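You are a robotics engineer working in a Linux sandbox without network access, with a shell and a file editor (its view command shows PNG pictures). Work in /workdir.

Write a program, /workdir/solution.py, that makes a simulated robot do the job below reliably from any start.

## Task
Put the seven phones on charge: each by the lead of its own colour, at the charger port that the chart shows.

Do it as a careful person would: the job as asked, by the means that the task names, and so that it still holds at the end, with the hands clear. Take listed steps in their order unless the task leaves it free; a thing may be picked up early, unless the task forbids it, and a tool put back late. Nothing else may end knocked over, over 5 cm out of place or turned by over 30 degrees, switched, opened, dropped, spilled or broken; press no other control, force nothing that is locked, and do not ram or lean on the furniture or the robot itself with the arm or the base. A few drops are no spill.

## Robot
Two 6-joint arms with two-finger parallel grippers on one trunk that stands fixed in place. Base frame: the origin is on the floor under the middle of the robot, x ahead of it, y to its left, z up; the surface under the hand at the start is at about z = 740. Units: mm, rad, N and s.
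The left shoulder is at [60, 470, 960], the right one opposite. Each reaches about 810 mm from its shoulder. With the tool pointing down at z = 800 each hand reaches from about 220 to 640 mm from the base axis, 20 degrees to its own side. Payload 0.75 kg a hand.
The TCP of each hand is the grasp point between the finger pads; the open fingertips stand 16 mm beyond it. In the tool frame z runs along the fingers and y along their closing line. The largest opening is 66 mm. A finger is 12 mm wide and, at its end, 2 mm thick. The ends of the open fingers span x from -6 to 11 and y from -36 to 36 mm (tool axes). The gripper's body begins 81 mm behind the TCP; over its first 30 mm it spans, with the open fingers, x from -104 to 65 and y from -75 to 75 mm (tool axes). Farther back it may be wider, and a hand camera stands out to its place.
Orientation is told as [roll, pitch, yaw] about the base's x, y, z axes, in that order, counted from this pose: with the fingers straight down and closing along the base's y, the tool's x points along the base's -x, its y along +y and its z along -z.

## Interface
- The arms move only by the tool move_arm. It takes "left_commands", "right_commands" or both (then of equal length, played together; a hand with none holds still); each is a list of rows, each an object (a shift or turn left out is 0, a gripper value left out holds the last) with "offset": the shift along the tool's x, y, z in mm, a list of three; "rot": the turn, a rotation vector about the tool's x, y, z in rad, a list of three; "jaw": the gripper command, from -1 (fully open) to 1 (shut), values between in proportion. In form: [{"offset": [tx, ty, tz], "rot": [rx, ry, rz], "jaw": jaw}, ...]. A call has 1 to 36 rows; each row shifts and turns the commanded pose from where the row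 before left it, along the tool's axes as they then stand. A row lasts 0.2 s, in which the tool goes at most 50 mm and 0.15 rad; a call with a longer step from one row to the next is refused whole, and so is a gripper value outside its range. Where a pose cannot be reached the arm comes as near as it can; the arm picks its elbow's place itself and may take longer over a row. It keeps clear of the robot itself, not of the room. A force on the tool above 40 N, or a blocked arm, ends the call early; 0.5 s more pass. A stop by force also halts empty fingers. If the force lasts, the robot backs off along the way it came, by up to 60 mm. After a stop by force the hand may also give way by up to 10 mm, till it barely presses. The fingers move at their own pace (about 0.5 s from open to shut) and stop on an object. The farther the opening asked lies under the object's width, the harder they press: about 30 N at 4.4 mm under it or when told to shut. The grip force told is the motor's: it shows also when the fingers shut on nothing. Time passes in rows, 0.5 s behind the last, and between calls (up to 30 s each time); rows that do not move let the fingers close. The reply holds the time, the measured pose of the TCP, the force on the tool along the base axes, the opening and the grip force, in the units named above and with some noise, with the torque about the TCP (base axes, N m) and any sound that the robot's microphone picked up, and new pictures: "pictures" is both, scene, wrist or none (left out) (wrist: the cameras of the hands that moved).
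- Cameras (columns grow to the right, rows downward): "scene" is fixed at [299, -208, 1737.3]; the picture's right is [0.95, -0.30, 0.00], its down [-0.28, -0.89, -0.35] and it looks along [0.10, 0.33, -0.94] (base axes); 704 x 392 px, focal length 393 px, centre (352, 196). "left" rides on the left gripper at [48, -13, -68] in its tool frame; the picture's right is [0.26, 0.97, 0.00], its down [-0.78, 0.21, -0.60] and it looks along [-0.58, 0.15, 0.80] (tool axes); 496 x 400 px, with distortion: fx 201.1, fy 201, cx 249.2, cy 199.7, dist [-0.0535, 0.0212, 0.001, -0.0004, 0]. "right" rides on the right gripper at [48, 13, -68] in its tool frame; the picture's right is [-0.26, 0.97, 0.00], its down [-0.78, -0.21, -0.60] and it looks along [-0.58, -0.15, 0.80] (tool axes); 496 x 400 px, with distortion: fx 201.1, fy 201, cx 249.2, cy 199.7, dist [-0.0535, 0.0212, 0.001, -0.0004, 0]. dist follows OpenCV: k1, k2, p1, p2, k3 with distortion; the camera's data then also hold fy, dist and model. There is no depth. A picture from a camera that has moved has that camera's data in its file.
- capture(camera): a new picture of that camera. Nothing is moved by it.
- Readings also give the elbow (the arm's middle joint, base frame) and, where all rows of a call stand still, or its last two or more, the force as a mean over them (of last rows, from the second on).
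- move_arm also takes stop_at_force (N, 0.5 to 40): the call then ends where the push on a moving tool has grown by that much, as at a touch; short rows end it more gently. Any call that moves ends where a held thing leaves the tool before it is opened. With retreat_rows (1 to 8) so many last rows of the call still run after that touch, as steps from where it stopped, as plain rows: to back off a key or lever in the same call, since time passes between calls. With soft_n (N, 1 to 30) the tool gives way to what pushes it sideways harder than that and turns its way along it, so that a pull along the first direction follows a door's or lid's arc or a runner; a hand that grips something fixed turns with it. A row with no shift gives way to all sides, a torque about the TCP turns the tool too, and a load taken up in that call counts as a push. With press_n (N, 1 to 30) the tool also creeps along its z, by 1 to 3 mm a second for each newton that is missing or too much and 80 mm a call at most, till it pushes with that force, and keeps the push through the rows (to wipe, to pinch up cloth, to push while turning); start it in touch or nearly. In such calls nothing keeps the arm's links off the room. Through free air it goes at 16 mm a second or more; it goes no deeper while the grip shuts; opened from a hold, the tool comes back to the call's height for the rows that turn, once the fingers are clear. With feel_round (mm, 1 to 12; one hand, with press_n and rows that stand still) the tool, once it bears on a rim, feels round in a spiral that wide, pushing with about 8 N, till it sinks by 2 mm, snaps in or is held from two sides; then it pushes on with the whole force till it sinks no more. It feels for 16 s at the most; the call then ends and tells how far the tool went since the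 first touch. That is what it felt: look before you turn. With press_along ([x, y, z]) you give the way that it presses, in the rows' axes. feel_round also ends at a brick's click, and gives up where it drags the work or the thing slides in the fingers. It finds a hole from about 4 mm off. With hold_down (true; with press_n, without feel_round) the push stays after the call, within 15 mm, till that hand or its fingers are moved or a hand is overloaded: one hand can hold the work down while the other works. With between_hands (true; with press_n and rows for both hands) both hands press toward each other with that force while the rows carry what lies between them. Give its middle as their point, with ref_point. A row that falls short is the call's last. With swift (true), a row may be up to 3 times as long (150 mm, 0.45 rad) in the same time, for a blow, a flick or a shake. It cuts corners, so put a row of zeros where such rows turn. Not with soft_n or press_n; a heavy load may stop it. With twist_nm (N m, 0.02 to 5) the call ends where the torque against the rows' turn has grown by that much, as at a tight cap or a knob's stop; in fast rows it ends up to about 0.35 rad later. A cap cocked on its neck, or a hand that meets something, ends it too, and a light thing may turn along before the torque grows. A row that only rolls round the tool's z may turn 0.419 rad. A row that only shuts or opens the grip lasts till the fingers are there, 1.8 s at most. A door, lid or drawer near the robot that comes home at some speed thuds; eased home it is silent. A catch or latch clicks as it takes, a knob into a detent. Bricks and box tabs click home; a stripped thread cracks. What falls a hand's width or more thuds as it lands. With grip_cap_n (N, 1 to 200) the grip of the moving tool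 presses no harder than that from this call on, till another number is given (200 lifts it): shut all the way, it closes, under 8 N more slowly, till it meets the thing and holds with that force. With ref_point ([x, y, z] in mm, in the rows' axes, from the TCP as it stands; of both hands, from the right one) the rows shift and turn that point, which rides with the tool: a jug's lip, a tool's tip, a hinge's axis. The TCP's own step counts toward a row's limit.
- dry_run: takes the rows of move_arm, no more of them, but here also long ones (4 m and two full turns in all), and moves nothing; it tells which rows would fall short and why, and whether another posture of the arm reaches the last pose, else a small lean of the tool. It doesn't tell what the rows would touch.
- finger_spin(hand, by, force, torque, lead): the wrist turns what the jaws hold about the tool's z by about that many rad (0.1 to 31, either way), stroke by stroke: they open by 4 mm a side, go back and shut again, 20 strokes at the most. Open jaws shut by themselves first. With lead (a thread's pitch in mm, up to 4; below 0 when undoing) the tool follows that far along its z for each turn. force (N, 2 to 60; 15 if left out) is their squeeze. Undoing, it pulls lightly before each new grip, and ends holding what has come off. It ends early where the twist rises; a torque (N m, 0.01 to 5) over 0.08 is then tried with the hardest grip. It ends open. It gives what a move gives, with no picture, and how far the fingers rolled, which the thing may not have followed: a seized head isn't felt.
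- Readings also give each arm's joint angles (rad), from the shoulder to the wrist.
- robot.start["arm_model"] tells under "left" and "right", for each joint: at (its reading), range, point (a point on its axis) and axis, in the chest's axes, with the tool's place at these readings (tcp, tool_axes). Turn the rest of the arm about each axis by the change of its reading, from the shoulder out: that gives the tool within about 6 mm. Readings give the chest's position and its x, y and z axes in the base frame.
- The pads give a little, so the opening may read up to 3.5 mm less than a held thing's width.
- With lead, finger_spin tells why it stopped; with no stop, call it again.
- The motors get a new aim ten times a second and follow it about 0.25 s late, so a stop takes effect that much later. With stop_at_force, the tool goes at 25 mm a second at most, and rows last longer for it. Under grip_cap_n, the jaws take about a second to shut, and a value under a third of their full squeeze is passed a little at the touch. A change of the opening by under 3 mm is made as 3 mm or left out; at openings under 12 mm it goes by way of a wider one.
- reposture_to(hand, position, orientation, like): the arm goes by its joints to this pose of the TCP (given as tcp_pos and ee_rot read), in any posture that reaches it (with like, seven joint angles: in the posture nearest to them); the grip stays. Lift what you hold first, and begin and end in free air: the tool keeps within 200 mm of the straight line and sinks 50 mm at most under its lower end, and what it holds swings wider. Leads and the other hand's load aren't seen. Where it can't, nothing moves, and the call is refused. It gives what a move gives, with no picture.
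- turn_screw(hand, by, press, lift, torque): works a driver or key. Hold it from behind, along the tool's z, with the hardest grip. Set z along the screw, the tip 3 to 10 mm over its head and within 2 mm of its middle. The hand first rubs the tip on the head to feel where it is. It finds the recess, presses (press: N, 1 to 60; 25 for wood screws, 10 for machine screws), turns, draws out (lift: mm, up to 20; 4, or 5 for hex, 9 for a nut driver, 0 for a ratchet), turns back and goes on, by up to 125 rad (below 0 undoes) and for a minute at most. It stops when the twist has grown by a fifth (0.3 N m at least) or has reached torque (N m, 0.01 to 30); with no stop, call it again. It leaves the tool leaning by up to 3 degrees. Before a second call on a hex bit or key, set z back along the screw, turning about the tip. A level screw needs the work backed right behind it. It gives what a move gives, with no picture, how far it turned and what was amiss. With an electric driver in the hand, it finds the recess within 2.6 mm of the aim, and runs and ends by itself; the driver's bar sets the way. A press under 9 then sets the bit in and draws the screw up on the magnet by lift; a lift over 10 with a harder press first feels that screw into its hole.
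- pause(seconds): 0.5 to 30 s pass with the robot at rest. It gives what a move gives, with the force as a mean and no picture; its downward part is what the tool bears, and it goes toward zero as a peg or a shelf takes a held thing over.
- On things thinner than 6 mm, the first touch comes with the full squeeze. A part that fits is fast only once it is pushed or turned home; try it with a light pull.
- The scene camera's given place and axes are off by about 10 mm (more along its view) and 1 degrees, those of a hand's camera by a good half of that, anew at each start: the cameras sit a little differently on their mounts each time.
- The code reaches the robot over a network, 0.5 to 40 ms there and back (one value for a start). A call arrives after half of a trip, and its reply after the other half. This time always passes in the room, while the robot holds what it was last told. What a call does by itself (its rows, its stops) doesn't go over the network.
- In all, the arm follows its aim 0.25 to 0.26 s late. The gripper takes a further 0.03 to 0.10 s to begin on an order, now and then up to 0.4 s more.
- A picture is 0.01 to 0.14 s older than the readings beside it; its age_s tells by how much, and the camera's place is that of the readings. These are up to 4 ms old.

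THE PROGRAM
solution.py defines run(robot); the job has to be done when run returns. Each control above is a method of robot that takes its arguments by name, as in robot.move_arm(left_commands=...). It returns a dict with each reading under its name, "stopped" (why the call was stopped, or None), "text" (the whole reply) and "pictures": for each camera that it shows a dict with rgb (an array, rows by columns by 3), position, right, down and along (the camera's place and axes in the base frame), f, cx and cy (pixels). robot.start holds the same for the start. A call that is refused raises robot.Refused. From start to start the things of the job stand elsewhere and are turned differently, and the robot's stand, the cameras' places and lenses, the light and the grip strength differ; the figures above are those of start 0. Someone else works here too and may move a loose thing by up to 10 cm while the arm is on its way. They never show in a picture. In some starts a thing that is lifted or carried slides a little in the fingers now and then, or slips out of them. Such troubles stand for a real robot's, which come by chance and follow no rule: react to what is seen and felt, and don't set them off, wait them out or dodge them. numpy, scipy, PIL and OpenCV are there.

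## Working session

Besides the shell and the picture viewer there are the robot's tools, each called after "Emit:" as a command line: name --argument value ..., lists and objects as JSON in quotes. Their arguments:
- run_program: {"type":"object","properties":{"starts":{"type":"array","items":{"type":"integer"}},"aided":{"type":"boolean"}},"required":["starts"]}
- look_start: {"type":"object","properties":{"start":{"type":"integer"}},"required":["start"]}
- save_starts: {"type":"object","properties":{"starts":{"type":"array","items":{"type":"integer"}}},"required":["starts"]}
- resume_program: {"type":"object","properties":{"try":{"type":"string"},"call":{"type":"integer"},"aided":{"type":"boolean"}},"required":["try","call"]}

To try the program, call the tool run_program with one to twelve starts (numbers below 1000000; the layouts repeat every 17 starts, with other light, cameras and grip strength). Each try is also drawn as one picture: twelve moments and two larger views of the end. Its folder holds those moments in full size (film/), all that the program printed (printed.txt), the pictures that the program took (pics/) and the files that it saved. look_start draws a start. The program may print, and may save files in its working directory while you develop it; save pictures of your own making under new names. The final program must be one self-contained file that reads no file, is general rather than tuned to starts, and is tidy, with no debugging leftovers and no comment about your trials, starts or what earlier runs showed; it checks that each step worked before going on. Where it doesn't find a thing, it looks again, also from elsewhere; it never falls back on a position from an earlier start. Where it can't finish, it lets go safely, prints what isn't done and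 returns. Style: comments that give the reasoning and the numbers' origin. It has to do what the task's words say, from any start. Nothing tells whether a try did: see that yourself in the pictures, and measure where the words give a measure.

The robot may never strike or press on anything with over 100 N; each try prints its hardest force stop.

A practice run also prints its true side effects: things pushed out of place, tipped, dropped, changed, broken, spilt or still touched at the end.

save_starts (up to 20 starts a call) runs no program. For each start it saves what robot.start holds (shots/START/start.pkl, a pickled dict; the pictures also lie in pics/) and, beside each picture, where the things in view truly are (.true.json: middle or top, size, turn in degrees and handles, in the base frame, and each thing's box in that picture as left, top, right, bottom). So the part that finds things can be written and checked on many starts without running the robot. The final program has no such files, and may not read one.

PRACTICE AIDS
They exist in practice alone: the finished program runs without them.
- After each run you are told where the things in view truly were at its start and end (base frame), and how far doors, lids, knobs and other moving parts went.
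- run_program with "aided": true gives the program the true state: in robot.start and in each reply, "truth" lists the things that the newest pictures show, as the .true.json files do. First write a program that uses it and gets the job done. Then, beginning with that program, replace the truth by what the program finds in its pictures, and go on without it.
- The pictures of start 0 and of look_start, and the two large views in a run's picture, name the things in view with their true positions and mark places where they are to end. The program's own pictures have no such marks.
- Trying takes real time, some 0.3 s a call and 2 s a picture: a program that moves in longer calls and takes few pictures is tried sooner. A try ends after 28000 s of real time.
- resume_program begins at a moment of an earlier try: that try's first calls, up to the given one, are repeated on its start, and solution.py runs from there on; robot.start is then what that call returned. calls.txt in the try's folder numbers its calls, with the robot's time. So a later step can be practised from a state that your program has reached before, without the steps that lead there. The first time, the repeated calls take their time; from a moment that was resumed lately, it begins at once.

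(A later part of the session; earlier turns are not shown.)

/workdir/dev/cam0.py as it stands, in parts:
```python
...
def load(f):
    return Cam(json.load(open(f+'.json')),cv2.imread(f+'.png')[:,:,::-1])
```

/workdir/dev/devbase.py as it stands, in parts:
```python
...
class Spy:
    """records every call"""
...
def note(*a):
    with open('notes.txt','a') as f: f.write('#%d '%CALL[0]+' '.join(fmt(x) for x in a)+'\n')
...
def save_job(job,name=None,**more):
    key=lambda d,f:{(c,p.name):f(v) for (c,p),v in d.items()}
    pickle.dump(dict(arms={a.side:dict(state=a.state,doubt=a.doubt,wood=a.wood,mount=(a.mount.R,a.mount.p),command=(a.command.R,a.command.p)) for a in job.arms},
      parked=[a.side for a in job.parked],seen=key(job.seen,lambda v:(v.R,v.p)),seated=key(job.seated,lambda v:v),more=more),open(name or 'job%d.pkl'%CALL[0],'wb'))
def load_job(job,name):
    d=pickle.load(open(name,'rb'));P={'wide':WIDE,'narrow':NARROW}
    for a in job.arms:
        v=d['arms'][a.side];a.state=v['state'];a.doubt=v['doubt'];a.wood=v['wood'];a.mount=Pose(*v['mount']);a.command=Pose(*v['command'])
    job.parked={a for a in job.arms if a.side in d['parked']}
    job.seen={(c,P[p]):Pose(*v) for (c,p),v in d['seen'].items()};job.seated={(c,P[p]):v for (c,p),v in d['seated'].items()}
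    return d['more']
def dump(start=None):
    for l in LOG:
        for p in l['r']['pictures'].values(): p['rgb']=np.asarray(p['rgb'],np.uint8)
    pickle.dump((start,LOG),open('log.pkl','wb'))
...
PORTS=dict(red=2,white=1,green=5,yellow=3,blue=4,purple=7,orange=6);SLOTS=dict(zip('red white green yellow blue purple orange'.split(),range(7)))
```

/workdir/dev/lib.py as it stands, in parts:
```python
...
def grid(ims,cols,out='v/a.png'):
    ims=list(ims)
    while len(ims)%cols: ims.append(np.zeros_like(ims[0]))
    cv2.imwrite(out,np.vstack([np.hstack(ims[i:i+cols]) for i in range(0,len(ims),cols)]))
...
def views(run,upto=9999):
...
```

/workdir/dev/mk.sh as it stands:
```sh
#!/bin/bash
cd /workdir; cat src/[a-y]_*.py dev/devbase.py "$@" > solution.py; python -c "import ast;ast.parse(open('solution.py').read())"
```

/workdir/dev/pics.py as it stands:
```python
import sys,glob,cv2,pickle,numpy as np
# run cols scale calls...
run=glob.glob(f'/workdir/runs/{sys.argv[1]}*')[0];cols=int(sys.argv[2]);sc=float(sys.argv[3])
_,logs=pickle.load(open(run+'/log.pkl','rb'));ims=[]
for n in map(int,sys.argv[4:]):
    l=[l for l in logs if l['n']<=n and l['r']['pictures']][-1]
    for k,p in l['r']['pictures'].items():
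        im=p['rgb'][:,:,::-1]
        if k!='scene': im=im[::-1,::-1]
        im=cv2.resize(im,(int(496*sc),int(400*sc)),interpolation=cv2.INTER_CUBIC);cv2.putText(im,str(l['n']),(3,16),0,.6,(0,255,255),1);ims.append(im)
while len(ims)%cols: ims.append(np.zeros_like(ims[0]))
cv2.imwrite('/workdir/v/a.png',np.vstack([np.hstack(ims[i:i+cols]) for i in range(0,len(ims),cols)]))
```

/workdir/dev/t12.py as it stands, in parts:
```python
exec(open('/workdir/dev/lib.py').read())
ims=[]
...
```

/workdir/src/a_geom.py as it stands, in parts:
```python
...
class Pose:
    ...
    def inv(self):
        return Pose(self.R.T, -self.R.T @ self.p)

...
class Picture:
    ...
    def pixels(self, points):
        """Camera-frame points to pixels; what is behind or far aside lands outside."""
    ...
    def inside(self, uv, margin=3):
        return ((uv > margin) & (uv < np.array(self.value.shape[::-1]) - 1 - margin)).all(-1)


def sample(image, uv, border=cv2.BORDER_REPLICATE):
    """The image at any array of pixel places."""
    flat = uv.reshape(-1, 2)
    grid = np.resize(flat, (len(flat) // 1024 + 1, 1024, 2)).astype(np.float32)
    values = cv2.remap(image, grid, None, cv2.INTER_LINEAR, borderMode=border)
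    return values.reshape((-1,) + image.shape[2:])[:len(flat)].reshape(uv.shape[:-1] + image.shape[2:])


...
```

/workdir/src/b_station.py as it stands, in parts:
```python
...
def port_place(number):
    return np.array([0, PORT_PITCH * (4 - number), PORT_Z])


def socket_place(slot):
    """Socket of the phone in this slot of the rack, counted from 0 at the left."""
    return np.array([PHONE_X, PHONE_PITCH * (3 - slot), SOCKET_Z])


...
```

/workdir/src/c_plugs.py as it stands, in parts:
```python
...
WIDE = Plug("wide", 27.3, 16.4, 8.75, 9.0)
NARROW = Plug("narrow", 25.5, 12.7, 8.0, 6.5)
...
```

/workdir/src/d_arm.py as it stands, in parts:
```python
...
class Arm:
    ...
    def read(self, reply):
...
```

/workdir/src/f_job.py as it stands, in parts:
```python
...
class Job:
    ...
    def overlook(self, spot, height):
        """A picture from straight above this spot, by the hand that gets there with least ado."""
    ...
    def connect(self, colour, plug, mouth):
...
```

View /workdir/runs/017_start8/film.png

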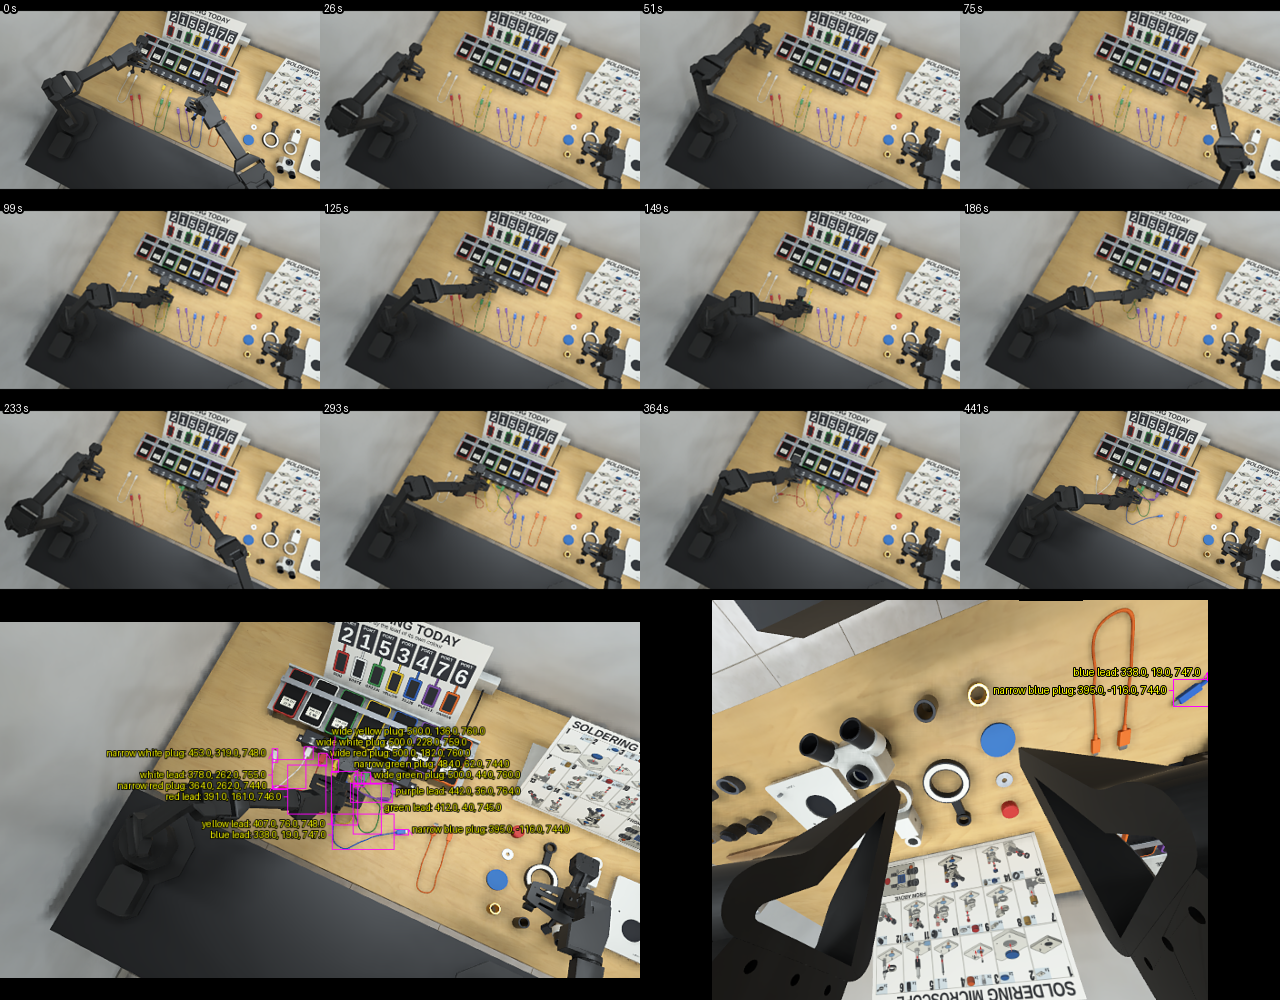

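```bash
cd /workdir; cat >> dev/devbase.py <<'EOF'
def ortho(pic,cam,z=4.0,sc=1.5,box=(110,-290,330,-330)):
    x,y=np.meshgrid(np.arange(box[0],box[1],-1/sc),np.arange(box[2],box[3],-1/sc),indexing='ij')
    uv=pic.pixels(cam.inv()(np.stack([x,y,np.full_like(x,z)],-1)))
    ok=pic.inside(uv)&(sample(pic.fingers,uv)==0)
    return (sample(pic.rgb,uv)*ok[...,None])[:,:,::-1].clip(0,255).astype(np.uint8)
def overview(job,y=0,label=''):
    arm,pic=job.overlook(np.array([-90.,y,0]),300)
    im=ortho(pic,arm.camera);cv2.putText(im,'%d %s'%(CALL[0],label),(3,20),0,.7,(255,255,255),2)
    os.makedirs('over',exist_ok=True);cv2.imwrite('over/%04d.png'%CALL[0],im)
EOF
cat > dev/e5.py <<'EOF'
def run(robot):
    robot=Spy(robot);job=Job(robot);load_job(job,'/workdir/runs/017_start8/job66.pkl')
    try:
        for c in 'yellow green purple red white'.split():
            for plug in (WIDE,NARROW):
                if (c,plug) in job.seated: continue
                note('=====',c,plug.name,time.process_time())
                job.connect(c,plug,port_place(PORTS[c]) if plug is WIDE else socket_place(SLOTS[c]));save_job(job)
                overview(job,socket_place(SLOTS[c])[1]*.5,c+' '+plug.name)
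    finally: dump(robot.start)
EOF
cat > dev/over.py <<'EOF'
import sys,glob,cv2,numpy as np
run=glob.glob(f'/workdir/runs/{sys.argv[1]}*')[0]
a,b=(int(sys.argv[2]),int(sys.argv[3])) if len(sys.argv)>3 else (0,9999)
cols=int(sys.argv[4]) if len(sys.argv)>4 else 3;sc=float(sys.argv[5]) if len(sys.argv)>5 else .6
ims=[cv2.resize(cv2.imread(f),None,fx=sc,fy=sc,interpolation=cv2.INTER_AREA) for f in sorted(glob.glob(run+'/over/*.png')) if a<=int(f.split('/')[-1][:4])<=b]
while len(ims)%cols: ims.append(np.zeros_like(ims[0]))
cv2.imwrite('/workdir/v/a.png',np.vstack([np.hstack(ims[i:i+cols]) for i in range(0,len(ims),cols)]))
EOF
dev/mk.sh dev/e5.py
```

```text
(no output)
```

Emit:
resume_program --try "017_start8" --call 66 --aided true

```text
start 8: the program crashed; ended at 394 s after 158 calls; force stops 0; side effects: none; picture: runs/018_start8/film.png
truly, at the start (base frame, mm): red lead middle [250.0, 216.0, 742.0]; wide red plug middle [326.0, 295.0, 744.0], turned -56.0 degrees; narrow red plug middle [350.0, 256.0, 744.0], turned -56.0 degrees; white lead middle [345.0, 347.0, 742.0]; wide white plug middle [452.0, 372.0, 744.0], turned -89.0 degrees; narrow white plug middle [451.0, 326.0, 744.0], turned -89.0 degrees; green lead middle [278.0, 82.0, 742.0]; wide green plug middle [380.0, 123.0, 744.0], turned -80.0 degrees; narrow green plug middle [385.0, 78.0, 744.0], turned -80.0 degrees; yellow lead middle [357.0, 119.0, 743.0]; wide yellow plug middle [463.0, 148.0, 744.0], turned -88.0 degrees; narrow yellow plug middle [463.0, 102.0, 744.0], turned -88.0 degrees; blue lead middle [284.0, -134.0, 742.0]; wide blue plug middle [382.0, -85.0, 744.0], turned -76.0 degrees; narrow blue plug middle [391.0, -130.0, 744.0], turned -76.0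 degrees; purple lead middle [288.0, -60.0, 742.0]
truly, at the end (base frame, mm): red lead middle [250.0, 216.0, 742.0]; wide red plug middle [326.0, 295.0, 744.0], turned -56.0 degrees; narrow red plug middle [350.0, 256.0, 744.0], turned -56.0 degrees; white lead middle [345.0, 347.0, 742.0]; wide white plug middle [452.0, 372.0, 744.0], turned -89.0 degrees; narrow white plug middle [451.0, 326.0, 744.0], turned -89.0 degrees; green lead middle [443.0, 126.0, 763.0]; wide green plug middle [500.0, 44.0, 760.0], turned -91.0 degrees; narrow green plug middle [550.0, 174.0, 795.0], turned -90.0 degrees; yellow lead middle [428.0, 93.0, 759.0]; wide yellow plug middle [500.0, 136.0, 760.0], turned -90.0 degrees; narrow yellow plug middle [550.0, 90.0, 795.0], turned -90.0 degrees; blue lead middle [284.0, -134.0, 742.0]; wide blue plug middle [382.0, -85.0, 744.0], turned -76.0 degrees; narrow blue plug middle [391.0, -130.0, 744.0], turned -76.0 degrees; purple lead middle [392.0, -54.0, 745.0]
Traceback (most recent call last):
  File "solution.py", line 1165, in run
    job.connect(c,plug,port_place(PORTS[c]) if plug is WIDE else socket_place(SLOTS[c]));save_job(job)
    ~~~~~~~~~~~^^^^^^^^^^^^^^^^^^^^^^^^^^^^^^^^^^^^^^^^^^^^^^^^^^^^^^^^^^^^^^^^^^^^^^^^^
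  File "solution.py", line 1084, in connect
    hold = self.pick(arm, colour, plug, pose, lean)
  File "solution.py", line 1064, in pick
    arm.nudge((CARRY_Z - pose.p[2]) * Z, pace=15)
    ~~~~~~~~~^^^^^^^^^^^^^^^^^^^^^^^^^^^^^^^^^^^^
  File "solution.py", line 818, in nudge
    self.finish(self.rows_to(self.command.shifted(turn(self.state[3] * Z) @ shift), pace, 2), **more)
    ~~~~~~~~~~~^^^^^^^^^^^^^^^^^^^^^^^^^^^^^^^^^^^^^^^^^^^^^^^^^^^^^^^^^^^^^^^^^^^^^^^^^^^^^^^^^^^^^^
  File "solution.py", line 792, in finish
    raise Trouble(f"the {self.side} hand met something")
<run_path>.Trouble: the right hand met something
```

```bash
cd /workdir; cat runs/018*/notes.txt | cut -c1-150; python dev/over.py 018 0 999 2 0.75; python - <<'EOF'
import pickle
s,l=pickle.load(open('/workdir/runs/018_start8/log.pkl','rb'))
print(l[-1]['r']['text'][:600], l[-1]['r']['stopped'])
EOF
```

```text
#0 ===== yellow narrow 0.54
#1   find [-50.36  12.79   0.  ] yellow narrow 0.93 [-34.87  13.04   3.52] 9.32
#1 plan 14.00 left 30.00
#3   aim 0.99 66 [-0.08 -0.13  0.47 -1.86  1.69 -0.12] [-34.96  12.9    3.98]
#4   aim 1.00 67 [-0.39 -0.25  0.42 -0.34  1.01  0.14] [-35.35  12.65   4.41]
#5   down 7 [ 1.63 -0.05  6.89  0.01 -0.39  0.12] [ 1.7 -1.1  2.9]
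#6   down 3 [ 0.22  0.56  2.97  0.01 -0.36  0.1 ] [ 1.3 -0.9  2. ]
#7   down -1 [ 0.06  0.53  0.86  0.2  -0.42  0.03] [-3.4  4.2  7.7]
#8   grip 11.80 28.20 [-0.23 -0.94  0.78  0.04 -0.62 -0.33]
#12 measure 0.88 38 [-0.99 -0.12  0.76 -0.06 -5.57  0.08]
#12 locate (0.87 371 [ 0.48  0.04 -0.16  0.04 -0.08 -0.07])
#13 locate (0.81 314 [ 0.37  0.06 -0.07  0.08 -0.09  0.02])
#14   gap 10 [-9.95  0.25 -0.01] [-8.6  8.2  1.6]
#15   gap 7 [-6.49  0.03 -0.1 ] [-8.2  8.4  1.6]
#16   gap 5 [-5.8  -0.45 -0.91] [-6.8  7.6  0.8]
#17   gap 3.50 [-2.91 -0.38  0.7 ] [-9.   8.3  0.7]
#18   gap 2.50 [-2.42 -0.28  0.29] [-8.4  8.   2.1]
#19   feel 0.41 [-1.83 -0.27  0.19] [-10.    7.7   1.5]
#20   feel 1.31 [-1.73 -0.41  0.19] [-8.9  7.3  1.6]
#21   feel 2.04 [-1.46 -0.51  0.14] [-10.4   7.6   1.9]
#22   push 2.00 [-0.76 -0.96  0.44] [-10.5   7.1   0.6] ([544.0, 89.0, 796.0] -90.00 89)
#23   push 4.00 [ 0.04 -0.71  0.09] [-12.8   6.8   1. ] ([545.0, 89.0, 796.0] -90.00 89)
#24   push 6.00 [ 0.4  -0.7  -0.06] [-16.6   7.2   2.2] ([545.0, 89.0, 796.0] -90.00 89)
#25   push 8.00 [ 0.9  -0.8   0.03] [-12.9   3.1   2.5] ([545.0, 89.0, 796.0] -90.00 89)
#26   push 10.00 [ 1.39 -0.74 -0.08] [-15.5   2.    1.7] ([546.0, 89.0, 796.0] -90.00 89)
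#27   push 12.00 [ 3.27 -0.32 -0.11] [-21.3   7.4   1.2] ([547.0, 90.0, 796.0] -90.00 88)
#28   push 14.00 [ 6.   -0.5  -0.45] [-25.3   8.7  -0.7] ([550.0, 90.0, 796.0] -90.00 89)
#29   push 16.00 [ 6.12 -0.77 -0.66] [-28.6   8.8   4. ] ([550.0, 90.0, 796.0] -90.00 88)
#30   push 18.00 [ 6.21 -0.83 -0.81] [-36.3  13.7   2.3] ([550.0, 90.0, 796.0] -90.00 88)
#31   relaxed [ 5.87 -0.26 -0.45] [-0.3 -3.7  6.7] ([550.0, 90.0, 796.0] -90.00 89)
#35 RESULT yellow narrow 0.96 [-0.65 -0.06  0.18  0.3   3.62 -0.21] ([550.0, 90.0, 796.0] -90.00 89)
#36 ===== green wide 2.19
#37   find [-134.47   32.85    0.  ] green wide 0.97 [-120.93   34.97    4.77] 10.13
#37 plan 14.00 left 30.00
#39   aim 0.98 79 [-0.04 -0.02  0.39  0.38 -1.95 -0.68] [-120.97   34.95    5.16]
#40   aim 1.00 81 [-0.29  0.02 -0.5   0.51  1.67  0.4 ] [-121.27   34.96    4.66]
#41   down 7 [ 1.41  0.92  7.06 -0.04 -0.54 -0.19] [ 1.3 -1.   2.4]
#42   down 3 [-0.39  1.18  1.6   0.03 -0.38 -0.15] [0.  0.5 2.5]
#43   down -1 [-0.41  1.06  1.4   0.14 -0.5  -0.21] [-3.1  6.   8.1]
#44   grip 15.80 28.30 [-0.67 -0.27  1.42 -0.01 -0.63 -0.32]
#48 measure 0.95 52 [-1.34 -0.06  1.07  0.07 -0.55  0.12]
#48 locate (0.87 52 [ 0.04 -0.04 -0.39 -0.17  0.1   0.05])
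#49 locate (0.89 74 [ 0.08  0.36 -0.09  0.06  0.   -0.19])
#50   gap 10 [-10.49   0.23   0.62] [-6.   7.9  1.5]
#51   gap 7 [-7.48  0.07 -0.35] [-7.   8.1  2.9]
#52   gap 5 [-4.26 -0.07  0.09] [-8.2  8.2  1.9]
#53   gap 3.50 [-3.66 -0.46  0.1 ] [-7.1  8.7  1.8]
#54   gap 2.50 [-3.04  0.34  0.09] [-6.5  6.9  2.4]
#55   feel 0.00 [-1.64 -0.06  0.  ] [-6.6  6.9  2.8]
#56   feel 0.20 [-0.84 -0.51  0.27] [-8.3  8.4  3.1]
#57   feel 1.00 [-0.65 -0.63  0.27] [-8.3  8.3  2.8]
#58   feel 1.71 [-0.35 -0.92 -0.14] [-8.7  9.   2.9]
#59   feel 2.71 [-0.35 -1.02 -0.19] [-9.6  9.5  4.1]
#60   push 2.00 [ 0.47 -0.78 -0.07] [-11.4   8.5   2.7] ([493.0, 44.0, 759.0] -90.00 92)
#61   push 4.00 [ 2.1  -0.57 -0.19] [-13.   10.3   4.5] ([495.0, 44.0, 760.0] -90.00 92)
#62   push 6.00 [ 3.48 -0.76 -0.18] [-15.3   8.4   3.8] ([496.0, 44.0, 760.0] -90.00 91)
#63   push 8.00 [ 5.81 -0.71 -0.21] [-16.    9.5   1.9] ([499.0, 44.0, 760.0] -90.00 91)
#64   push 10.00 [ 7.72 -0.6  -0.54] [-21.2  10.9   4. ] ([500.0, 44.0, 760.0] -90.00 91)
#65   push 12.00 [ 7.82 -0.82 -0.73] [-26.2  14.    5.1] ([500.0, 44.0, 760.0] -90.00 91)
#66   push 14.00 [ 8.13 -0.99 -0.62] [-22.3   5.2   6.3] ([500.0, 44.0, 760.0] -90.00 91)
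#67   push 16.00 [ 8.14 -0.99 -0.72] [-32.5  15.5   6.1] ([500.0, 44.0, 760.0] -90.00 91)
#68   relaxed [ 7.83 -0.41 -0.21] [-1.  -3.   6.9] ([500.0, 44.0, 760.0] -90.00 91)
#72 RESULT green wide 0.93 [-0.7  -0.23 -0.01  0.22  1.83 -1.09] ([500.0, 44.0, 760.0] -90.00 91)
#73 ===== green narrow 4.36
#74   find [-127.84  -12.26    0.  ] green narrow 0.93 [-89.4   10.82   4.15] 58.10
#74 plan 14.00 left 30.00
#76   aim 1.00 67 [ 0.11  0.09 -0.12  1.81  0.31 -0.24] [-89.29  10.9    4.03]
#77   aim 0.99 66 [ 0.29  0.78 -0.6   0.64  0.6   0.08] [-89.    11.68   3.43]
#78   down 7 [ 2.22  0.36  6.85 -0.19 -0.22  0.06] [ 1.1 -1.2  3.3]
#79   down 3 [ 0.2  -0.4   3.82 -0.26 -0.23 -0.01] [ 1.9 -1.4  1.9]
#80   down -1 [-0.16 -0.66  1.65  0.05 -0.55 -0.35] [ 3.7 -5.   7.1]
#81   grip 12.00 27.90 [-3.81  1.29  1.2   0.69 -0.33 -0.36]
#85 measure 0.72 31 [-1.85 -0.28  1.96 -0.39 -1.06 -0.4 ]
#85 locate (0.84 232 [ 0.17 -0.13  0.58  0.06 -0.09 -0.05])
#86 locate (0.83 246 [ 0.11 -0.07  0.6   0.05 -0.06 -0.09])
#87   gap 10 [-9.61  0.56 -0.41] [-6.8  4.8  1.2]
#88   gap 7 [-7.41 -0.51  0.04] [-7.   4.1  1.7]
#89   gap 5 [-4.9  -0.14  0.4 ] [-7.6  4.7  1.8]
#90   gap 3.50 [-3.69  0.13 -0.03] [-8.2  4.2  1.5]
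#91   gap 2.50 [-2.79  0.09  0.22] [-6.8  4.5  1.9]
#92   feel 0.00 [-1.4  -1.15 -0.27] [-7.1  4.7  1.8]
#93   feel 0.91 [-1.31 -1.17 -0.31] [-6.4  4.2  1.4]
#94   feel 1.82 [-1.22 -1.21 -0.32] [-5.8  2.2  0.9]
#95   feel 2.62 [-1.02 -1.23 -0.33] [-7.9  3.8  1.5]
#96   push 2.00 [-0.53 -0.9  -0.31] [-10.1   4.1   0.6] ([544.0, 173.0, 796.0] -90.00 90)
#97   push 4.00 [ 0.3  -0.59 -0.42] [-11.2   4.6   1. ] ([545.0, 174.0, 796.0] -90.00 90)
#98   push 6.00 [ 0.99 -0.48 -0.54] [-16.5   5.9   1.5] ([545.0, 174.0, 796.0] -90.00 89)
#99   push 8.00 [ 2.19 -0.64 -0.44] [-15.6   4.4   0.3] ([546.0, 174.0, 796.0] -90.00 89)
#100   push 10.00 [ 2.78 -0.66 -0.94] [-16.5   2.8   1.8] ([547.0, 174.0, 796.0] -90.00 89)
#101   push 12.00 [ 5.84 -0.36 -0.66] [-18.1   3.5  -1.5] ([550.0, 174.0, 796.0] -90.00 90)
#102   push 14.00 [ 6.4  -0.36 -0.93] [-27.    7.8   1.6] ([550.0, 174.0, 796.0] -90.00 89)
#103   push 16.00 [ 6.46 -0.51 -1.11] [-29.3   8.7   3. ] ([550.0, 174.0, 796.0] -90.00 89)
#104   push 18.00 [ 6.55 -0.48 -1.28] [-30.9   7.9   4. ] ([550.0, 174.0, 796.0] -90.00 89)
#105   push 20.00 [ 6.56 -0.58 -1.39] [-36.4   8.8   3.2] ([550.0, 174.0, 796.0] -90.00 89)
#106   relaxed [ 6.24 -0.02 -0.95] [-4.7  0.3  5.6] ([550.0, 174.0, 795.0] -90.00 90)
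#110 RESULT green narrow 0.96 [-0.59  0.25  0.32  0.23  1.7  -0.07] ([550.0, 174.0, 795.0] -90.00 90)
#111 ===== purple wide 6.50
#112   find [-144.83  -76.73    0.  ] purple wide 0.94 [-133.09  -69.93    4.69] 30.70
#112 plan 14.00 right 30.00
#115   aim 1.00 81 [ 0.42  0.01 -0.08 -0.56 -3.32  0.03] [-132.67  -69.92    4.61]
#116   aim 0.90 74 [ 1.28  0.5  -0.17  1.93 -2.53  0.79] [-131.39  -69.42    4.44]
#117   down 7 [-1.04 -0.6   7.59 -0.36  0.09 -0.37] [-3.  -6.   2.8]
#118   down 3 [-0.01 -0.8   1.58 -0.52  0.14 -0.42] [-4.  -6.9  3.6]
#119   down -1 [ 0.98  0.69  1.08 -0.31  0.01 -0.48] [-3.6 -6.4  4. ]
#120   grip 15.80 28.30 [ 1.9   1.08  1.   -0.01 -0.26 -1.06]
#124 measure 0.93 53 [-0.47 -0.01  0.56  0.26  2.78  0.47]
#124 locate (0.85 110 [-0.08 -0.11  0.07 -0.02  0.07  0.04])
#125 locate (0.77 101 [-0.25 -0.03 -0.   -0.01  0.02  0.08])
#126   gap 10 [-8.74 -0.21  1.15] [-6.7 -8.6  2.2]
#127   gap 7 [-7.92  0.95 -0.05] [-6.9 -9.4  3.1]
#128   gap 5 [-4.8  -0.11 -0.16] [-7.3 -9.3  2.5]
#129   gap 3.50 [-4.02 -0.33 -0.59] [-6.5 -9.2  3.3]
#130   gap 2.50 [-2.09  0.41  0.64] [-6.5 -8.2  2.3]
#131   feel 0.00 [-0.99  0.21  0.24] [-7.6 -8.5  1.7]
#132   feel 0.19 [-0.18  0.36  0.34] [-6.7 -8.7  2.8]
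#133   feel 0.88 [0.13 0.51 0.33] [-7.1 -8.8  3.1]
#134   feel 1.59 [0.42 1.38 0.31] [ -9.9 -10.7   4.2]
#135   feel 2.59 [0.42 1.33 0.31] [-6.2 -3.8  5.3]
#136   push 2.00 [0.52 1.36 0.21] [-7.6 -3.3  5.4] None
#137   push 4.00 [0.5  1.45 0.16] [-12.2  -8.8   6.6] None
#138   push 6.00 [0.6  1.37 0.17] [-11.7  -2.1   5.8] None
#139   push 8.00 [3.27 0.68 0.4 ] [-14.1  -5.7   2.5] None
#140   push 10.00 [4.69 0.65 0.21] [-23.1 -13.    5.6] None
#141   push 12.00 [6.53 0.49 0.33] [-21.3  -9.4   4.8] None
#142   push 14.00 [9.18 0.69 0.13] [-27.8 -12.5   5.8] None
#143   push 16.00 [ 9.41  0.66 -0.13] [-33.9 -18.3   7.9] None
#144   relaxed [ 9.25  0.5  -0.45] [-2.9  1.7  6.6] None
#148 RESULT purple wide 0.73 [-0.67  0.3   0.87 -0.21  1.48  0.4 ] None
#149 ===== purple narrow 8.99
#150   find [-122.11 -116.95    0.  ] purple narrow 0.91 [-34.75 -91.39   4.03] 43.54
#150 plan 14.00 right 30.00
#152   aim 1.00 67 [ 0.47  0.27 -0.34 -1.1  -1.61  0.15] [-34.28 -91.12   3.69]
#153   aim 0.90 60 [ 0.98  0.57 -0.48 -0.62 -2.05  0.29] [-33.3  -90.55   3.21]
#154   down 7 [ 0.76  0.17  6.62  0.49  0.21 -0.06] [-1.  -0.5  2.4]
#155   down 3 [ 0.67  0.59  4.63  0.7   0.06 -0.02] [0.6 1.3 2.9]
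#156   down -1 [ 0.95  0.41  1.13  0.78 -0.19  0.13] [-0.2  1.   6.5]
#157   grip 11.80 28.10 [ 5.58 -1.96  1.55  0.95 -0.69 -0.61]
clock: 393.9
left_tcp_pos: [300.3, 449.6, 1001.1]
left_ee_rot: [-0.011, 0.004, 0.003]
left_force: [0.7, 0.2, 0.6]
left_ft_torque: [0.01, 0.04, 0.01]
left_opening: 65.9
left_grasp_force: 0.1
left_joint angles: [0.075, -0.368, 0.0, 2.142, 0.012, 1.37, 0.075]
left_elbow: [7.9, 473.9, 1261.0]
right_tcp_pos: [461.8, -25.1, 816.2]
right_ee_rot: [-0.009, -0.496, 0.777]
right_force: [-1.1, -2.1, 0.8]
right_ft_torque: [0.07, -0.01, 0.0]
right_opening: 0.0
right_grasp_force: 21.9
right_joint angles: [0.852, 0.735, 0.0, 1.361, -0.086, 0.553, 0.138]
right_elbow: [222.0, -285.9, 1143.0]
right joints allow  stopped in row 7 (right hand): the held thing left the tool; the commanded pose is now the measured one
```

View /workdir/v/a.png

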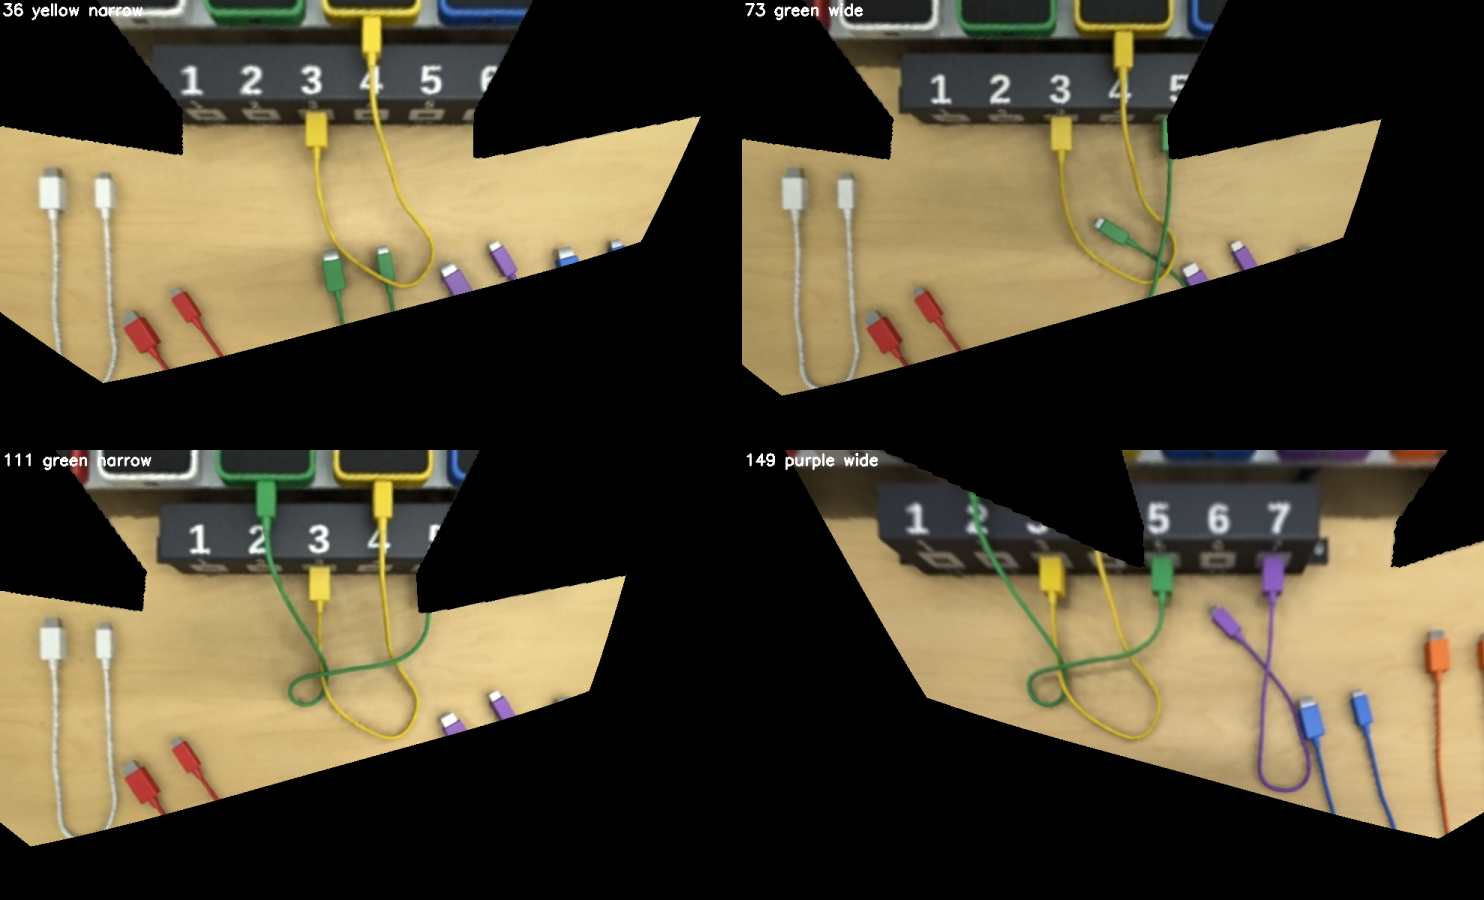

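View /workdir/runs/018_start8/film.png

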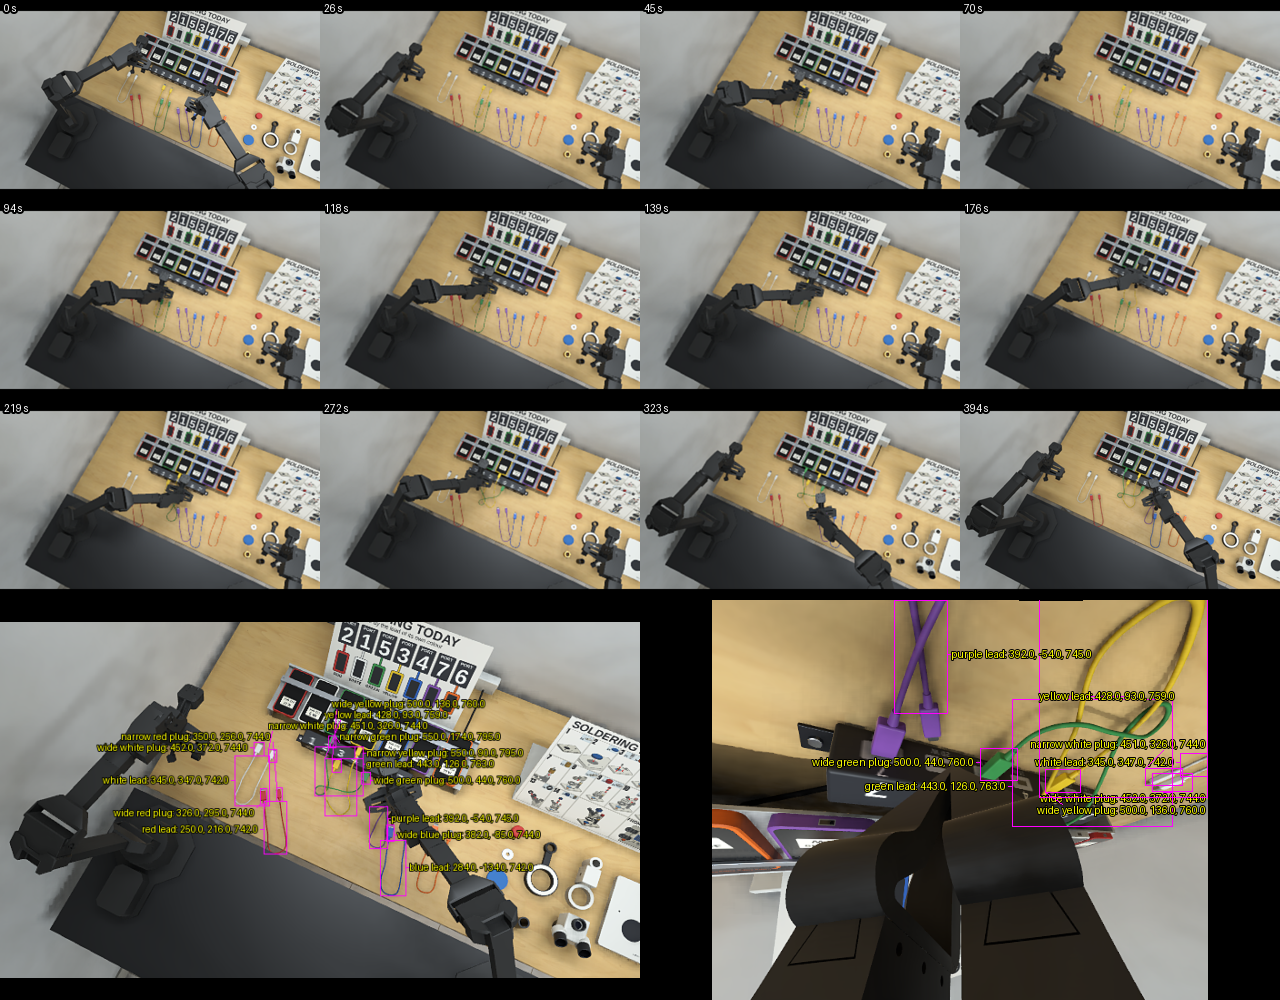

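```bash
cd /workdir; cat runs/018*/printed.txt | tail -20 | cut -c1-300; ls -la --time-style=full-iso runs/018*/ | grep job; python - <<'EOF'
import pickle
s,l=pickle.load(open('/workdir/runs/018_start8/log.pkl','rb'))
r=l[-1]['r'];print(r['text'][600:]); print(r.keys());print(repr(r['stopped']));print([t for t in r.get('truth',[]) if 'purple' in t['name']])
EOF
```

```text
Traceback (most recent call last):
  File "solution.py", line 1165, in run
    job.connect(c,plug,port_place(PORTS[c]) if plug is WIDE else socket_place(SLOTS[c]));save_job(job)
    ~~~~~~~~~~~^^^^^^^^^^^^^^^^^^^^^^^^^^^^^^^^^^^^^^^^^^^^^^^^^^^^^^^^^^^^^^^^^^^^^^^^^
  File "solution.py", line 1084, in connect
    hold = self.pick(arm, colour, plug, pose, lean)
  File "solution.py", line 1064, in pick
    arm.nudge((CARRY_Z - pose.p[2]) * Z, pace=15)
    ~~~~~~~~~^^^^^^^^^^^^^^^^^^^^^^^^^^^^^^^^^^^^
  File "solution.py", line 818, in nudge
    self.finish(self.rows_to(self.command.shifted(turn(self.state[3] * Z) @ shift), pace, 2), **more)
    ~~~~~~~~~~~^^^^^^^^^^^^^^^^^^^^^^^^^^^^^^^^^^^^^^^^^^^^^^^^^^^^^^^^^^^^^^^^^^^^^^^^^^^^^^^^^^^^^^
  File "solution.py", line 792, in finish
    raise Trouble(f"the {self.side} hand met something")
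<run_path>.Trouble: the right hand met something
-rw-r--r--  1 agent agent    11919 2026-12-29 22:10:01.954569186 +0000 job110.pkl
-rw-r--r--  1 agent agent    11986 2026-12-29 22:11:13.612966615 +0000 job148.pkl
-rw-r--r--  1 agent agent    11790 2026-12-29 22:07:29.786687886 +0000 job35.pkl
-rw-r--r--  1 agent agent    11856 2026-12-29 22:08:39.754674513 +0000 job72.pkl
a turn about the tool's z of: [2.793, -3.142]
chest position: [-0.1, -0.0, 960.0]
chest axes: [[1.0, 0.0, 0.0], [0.0, 1.0, 0.0], [0.0, 0.0, 1.0]]
stopped in row 7 (right hand): the held thing left the tool; the commanded pose is now the measured one
dict_keys(['stopped', 'text', 'clock', 'left_tcp_pos', 'left_ee_rot', 'left_force', 'left_ft_torque', 'left_opening', 'left_grasp_force', 'left_joint angles', 'left_elbow', 'right_tcp_pos', 'right_ee_rot', 'right_force', 'right_ft_torque', 'right_opening', 'right_grasp_force', 'right_joint angles', 'right_elbow', "right joints allow a turn about the tool's z of", 'chest position', 'chest axes', 'stopped in row 7 (right hand)', 'truth', 'pictures'])
'stopped in row 7 (right hand): the held thing left the tool; the commanded pose is now the measured one'
[{'name': 'purple lead', 'centre': [392.0, -54.0, 745.0], 'corners': [[475.0, -48.0, 759.0], [466.0, -31.0, 744.0], [324.0, -48.0, 742.0], [330.0, -80.0, 742.0]], 'top_z': 759.0}]
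```

```bash
cd /workdir
python - <<'EOF'
import pickle
s,l=pickle.load(open('/workdir/runs/017_start8/log.pkl','rb'))
print([(x['n'],list(x['r']['pictures'])) for x in l[:30] if x['r']['pictures']])
EOF
python dev/pics.py 017 3 1.0 4 5 9 14 15 19
```

```text
[(2, ['right']), (3, ['right']), (4, ['right']), (5, ['right']), (6, ['right']), (7, ['right']), (8, ['right']), (9, ['right']), (12, ['left']), (13, ['left']), (14, ['left']), (15, ['left']), (16, ['left']), (17, ['left']), (18, ['left']), (19, ['left']), (21, ['left']), (22, ['left']), (23, ['left']), (24, ['left']), (25, ['left']), (26, ['left']), (28, ['right']), (29, ['right'])]
```

View /workdir/v/a.png

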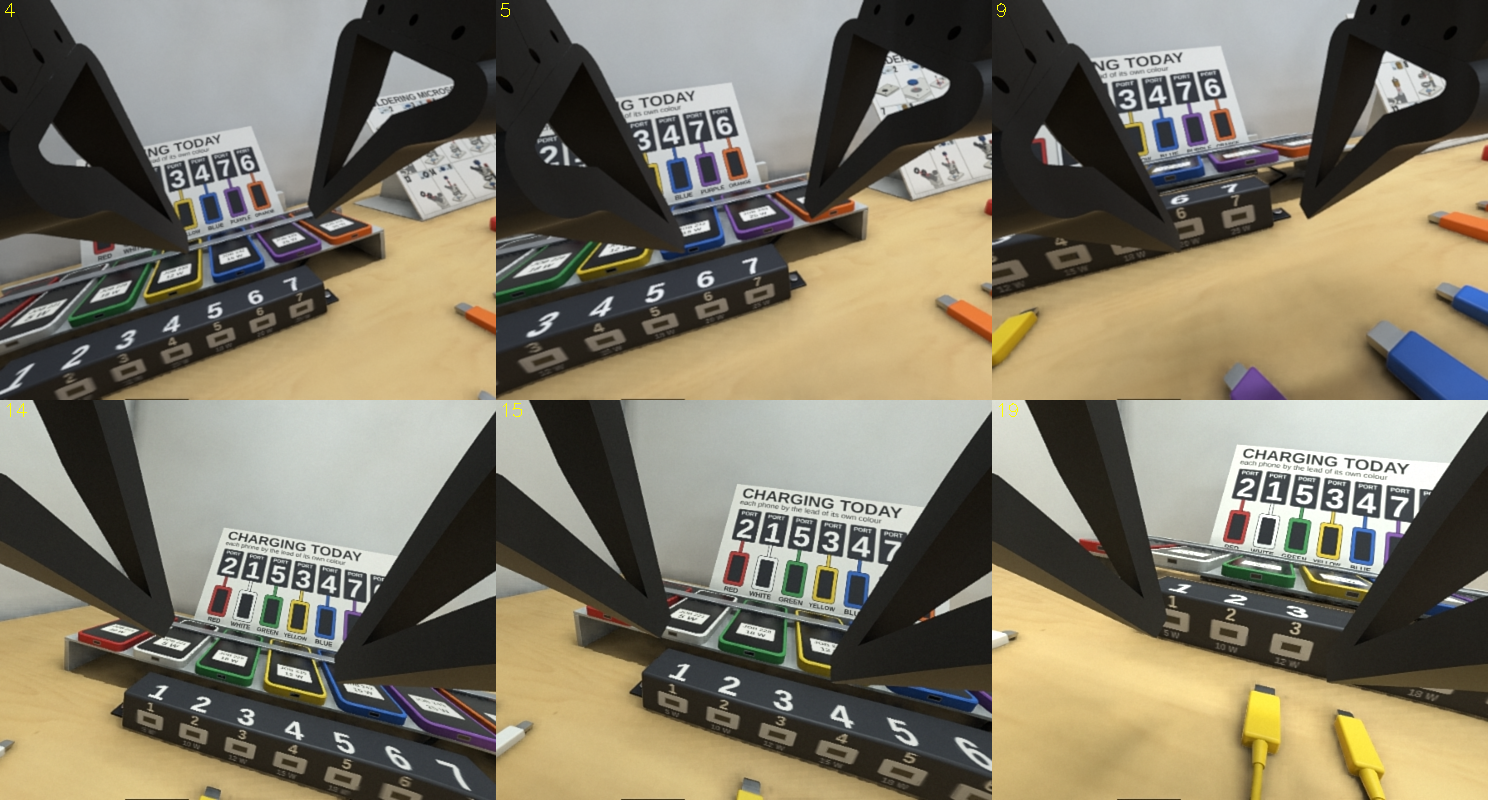

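```bash
cd /workdir; cat > dev/t13.py <<'EOF'
exec(open('/workdir/dev/lib.py').read())
V=[(n,a.camera,p) for n,a,p,l in views('017',19)]
pickle.dump([(n,(c.R,c.p),p.__dict__|{'told':None}) for n,c,p in V],open('v/cal17.pkl','wb'))
ims=[]
for n,cam,p in V:
    up,y=np.meshgrid(np.arange(270,-10,-1.),np.arange(300,-300,-1.),indexing='ij')
    P=np.stack([220+up*.5,y,60+up*.866],-1)
    uv=p.pixels(cam.inv()(P));ok=p.inside(uv)&(sample(p.fingers,uv)==0)
    im=(sample(p.balanced,uv)*ok[...,None])[:,:,::-1].clip(0,255).astype(np.uint8).copy();cv2.putText(im,str(n),(3,16),0,.6,(0,255,255),1);ims.append(im)
grid(ims,3)
EOF
python dev/t13.py
```

```text
(no output)
```

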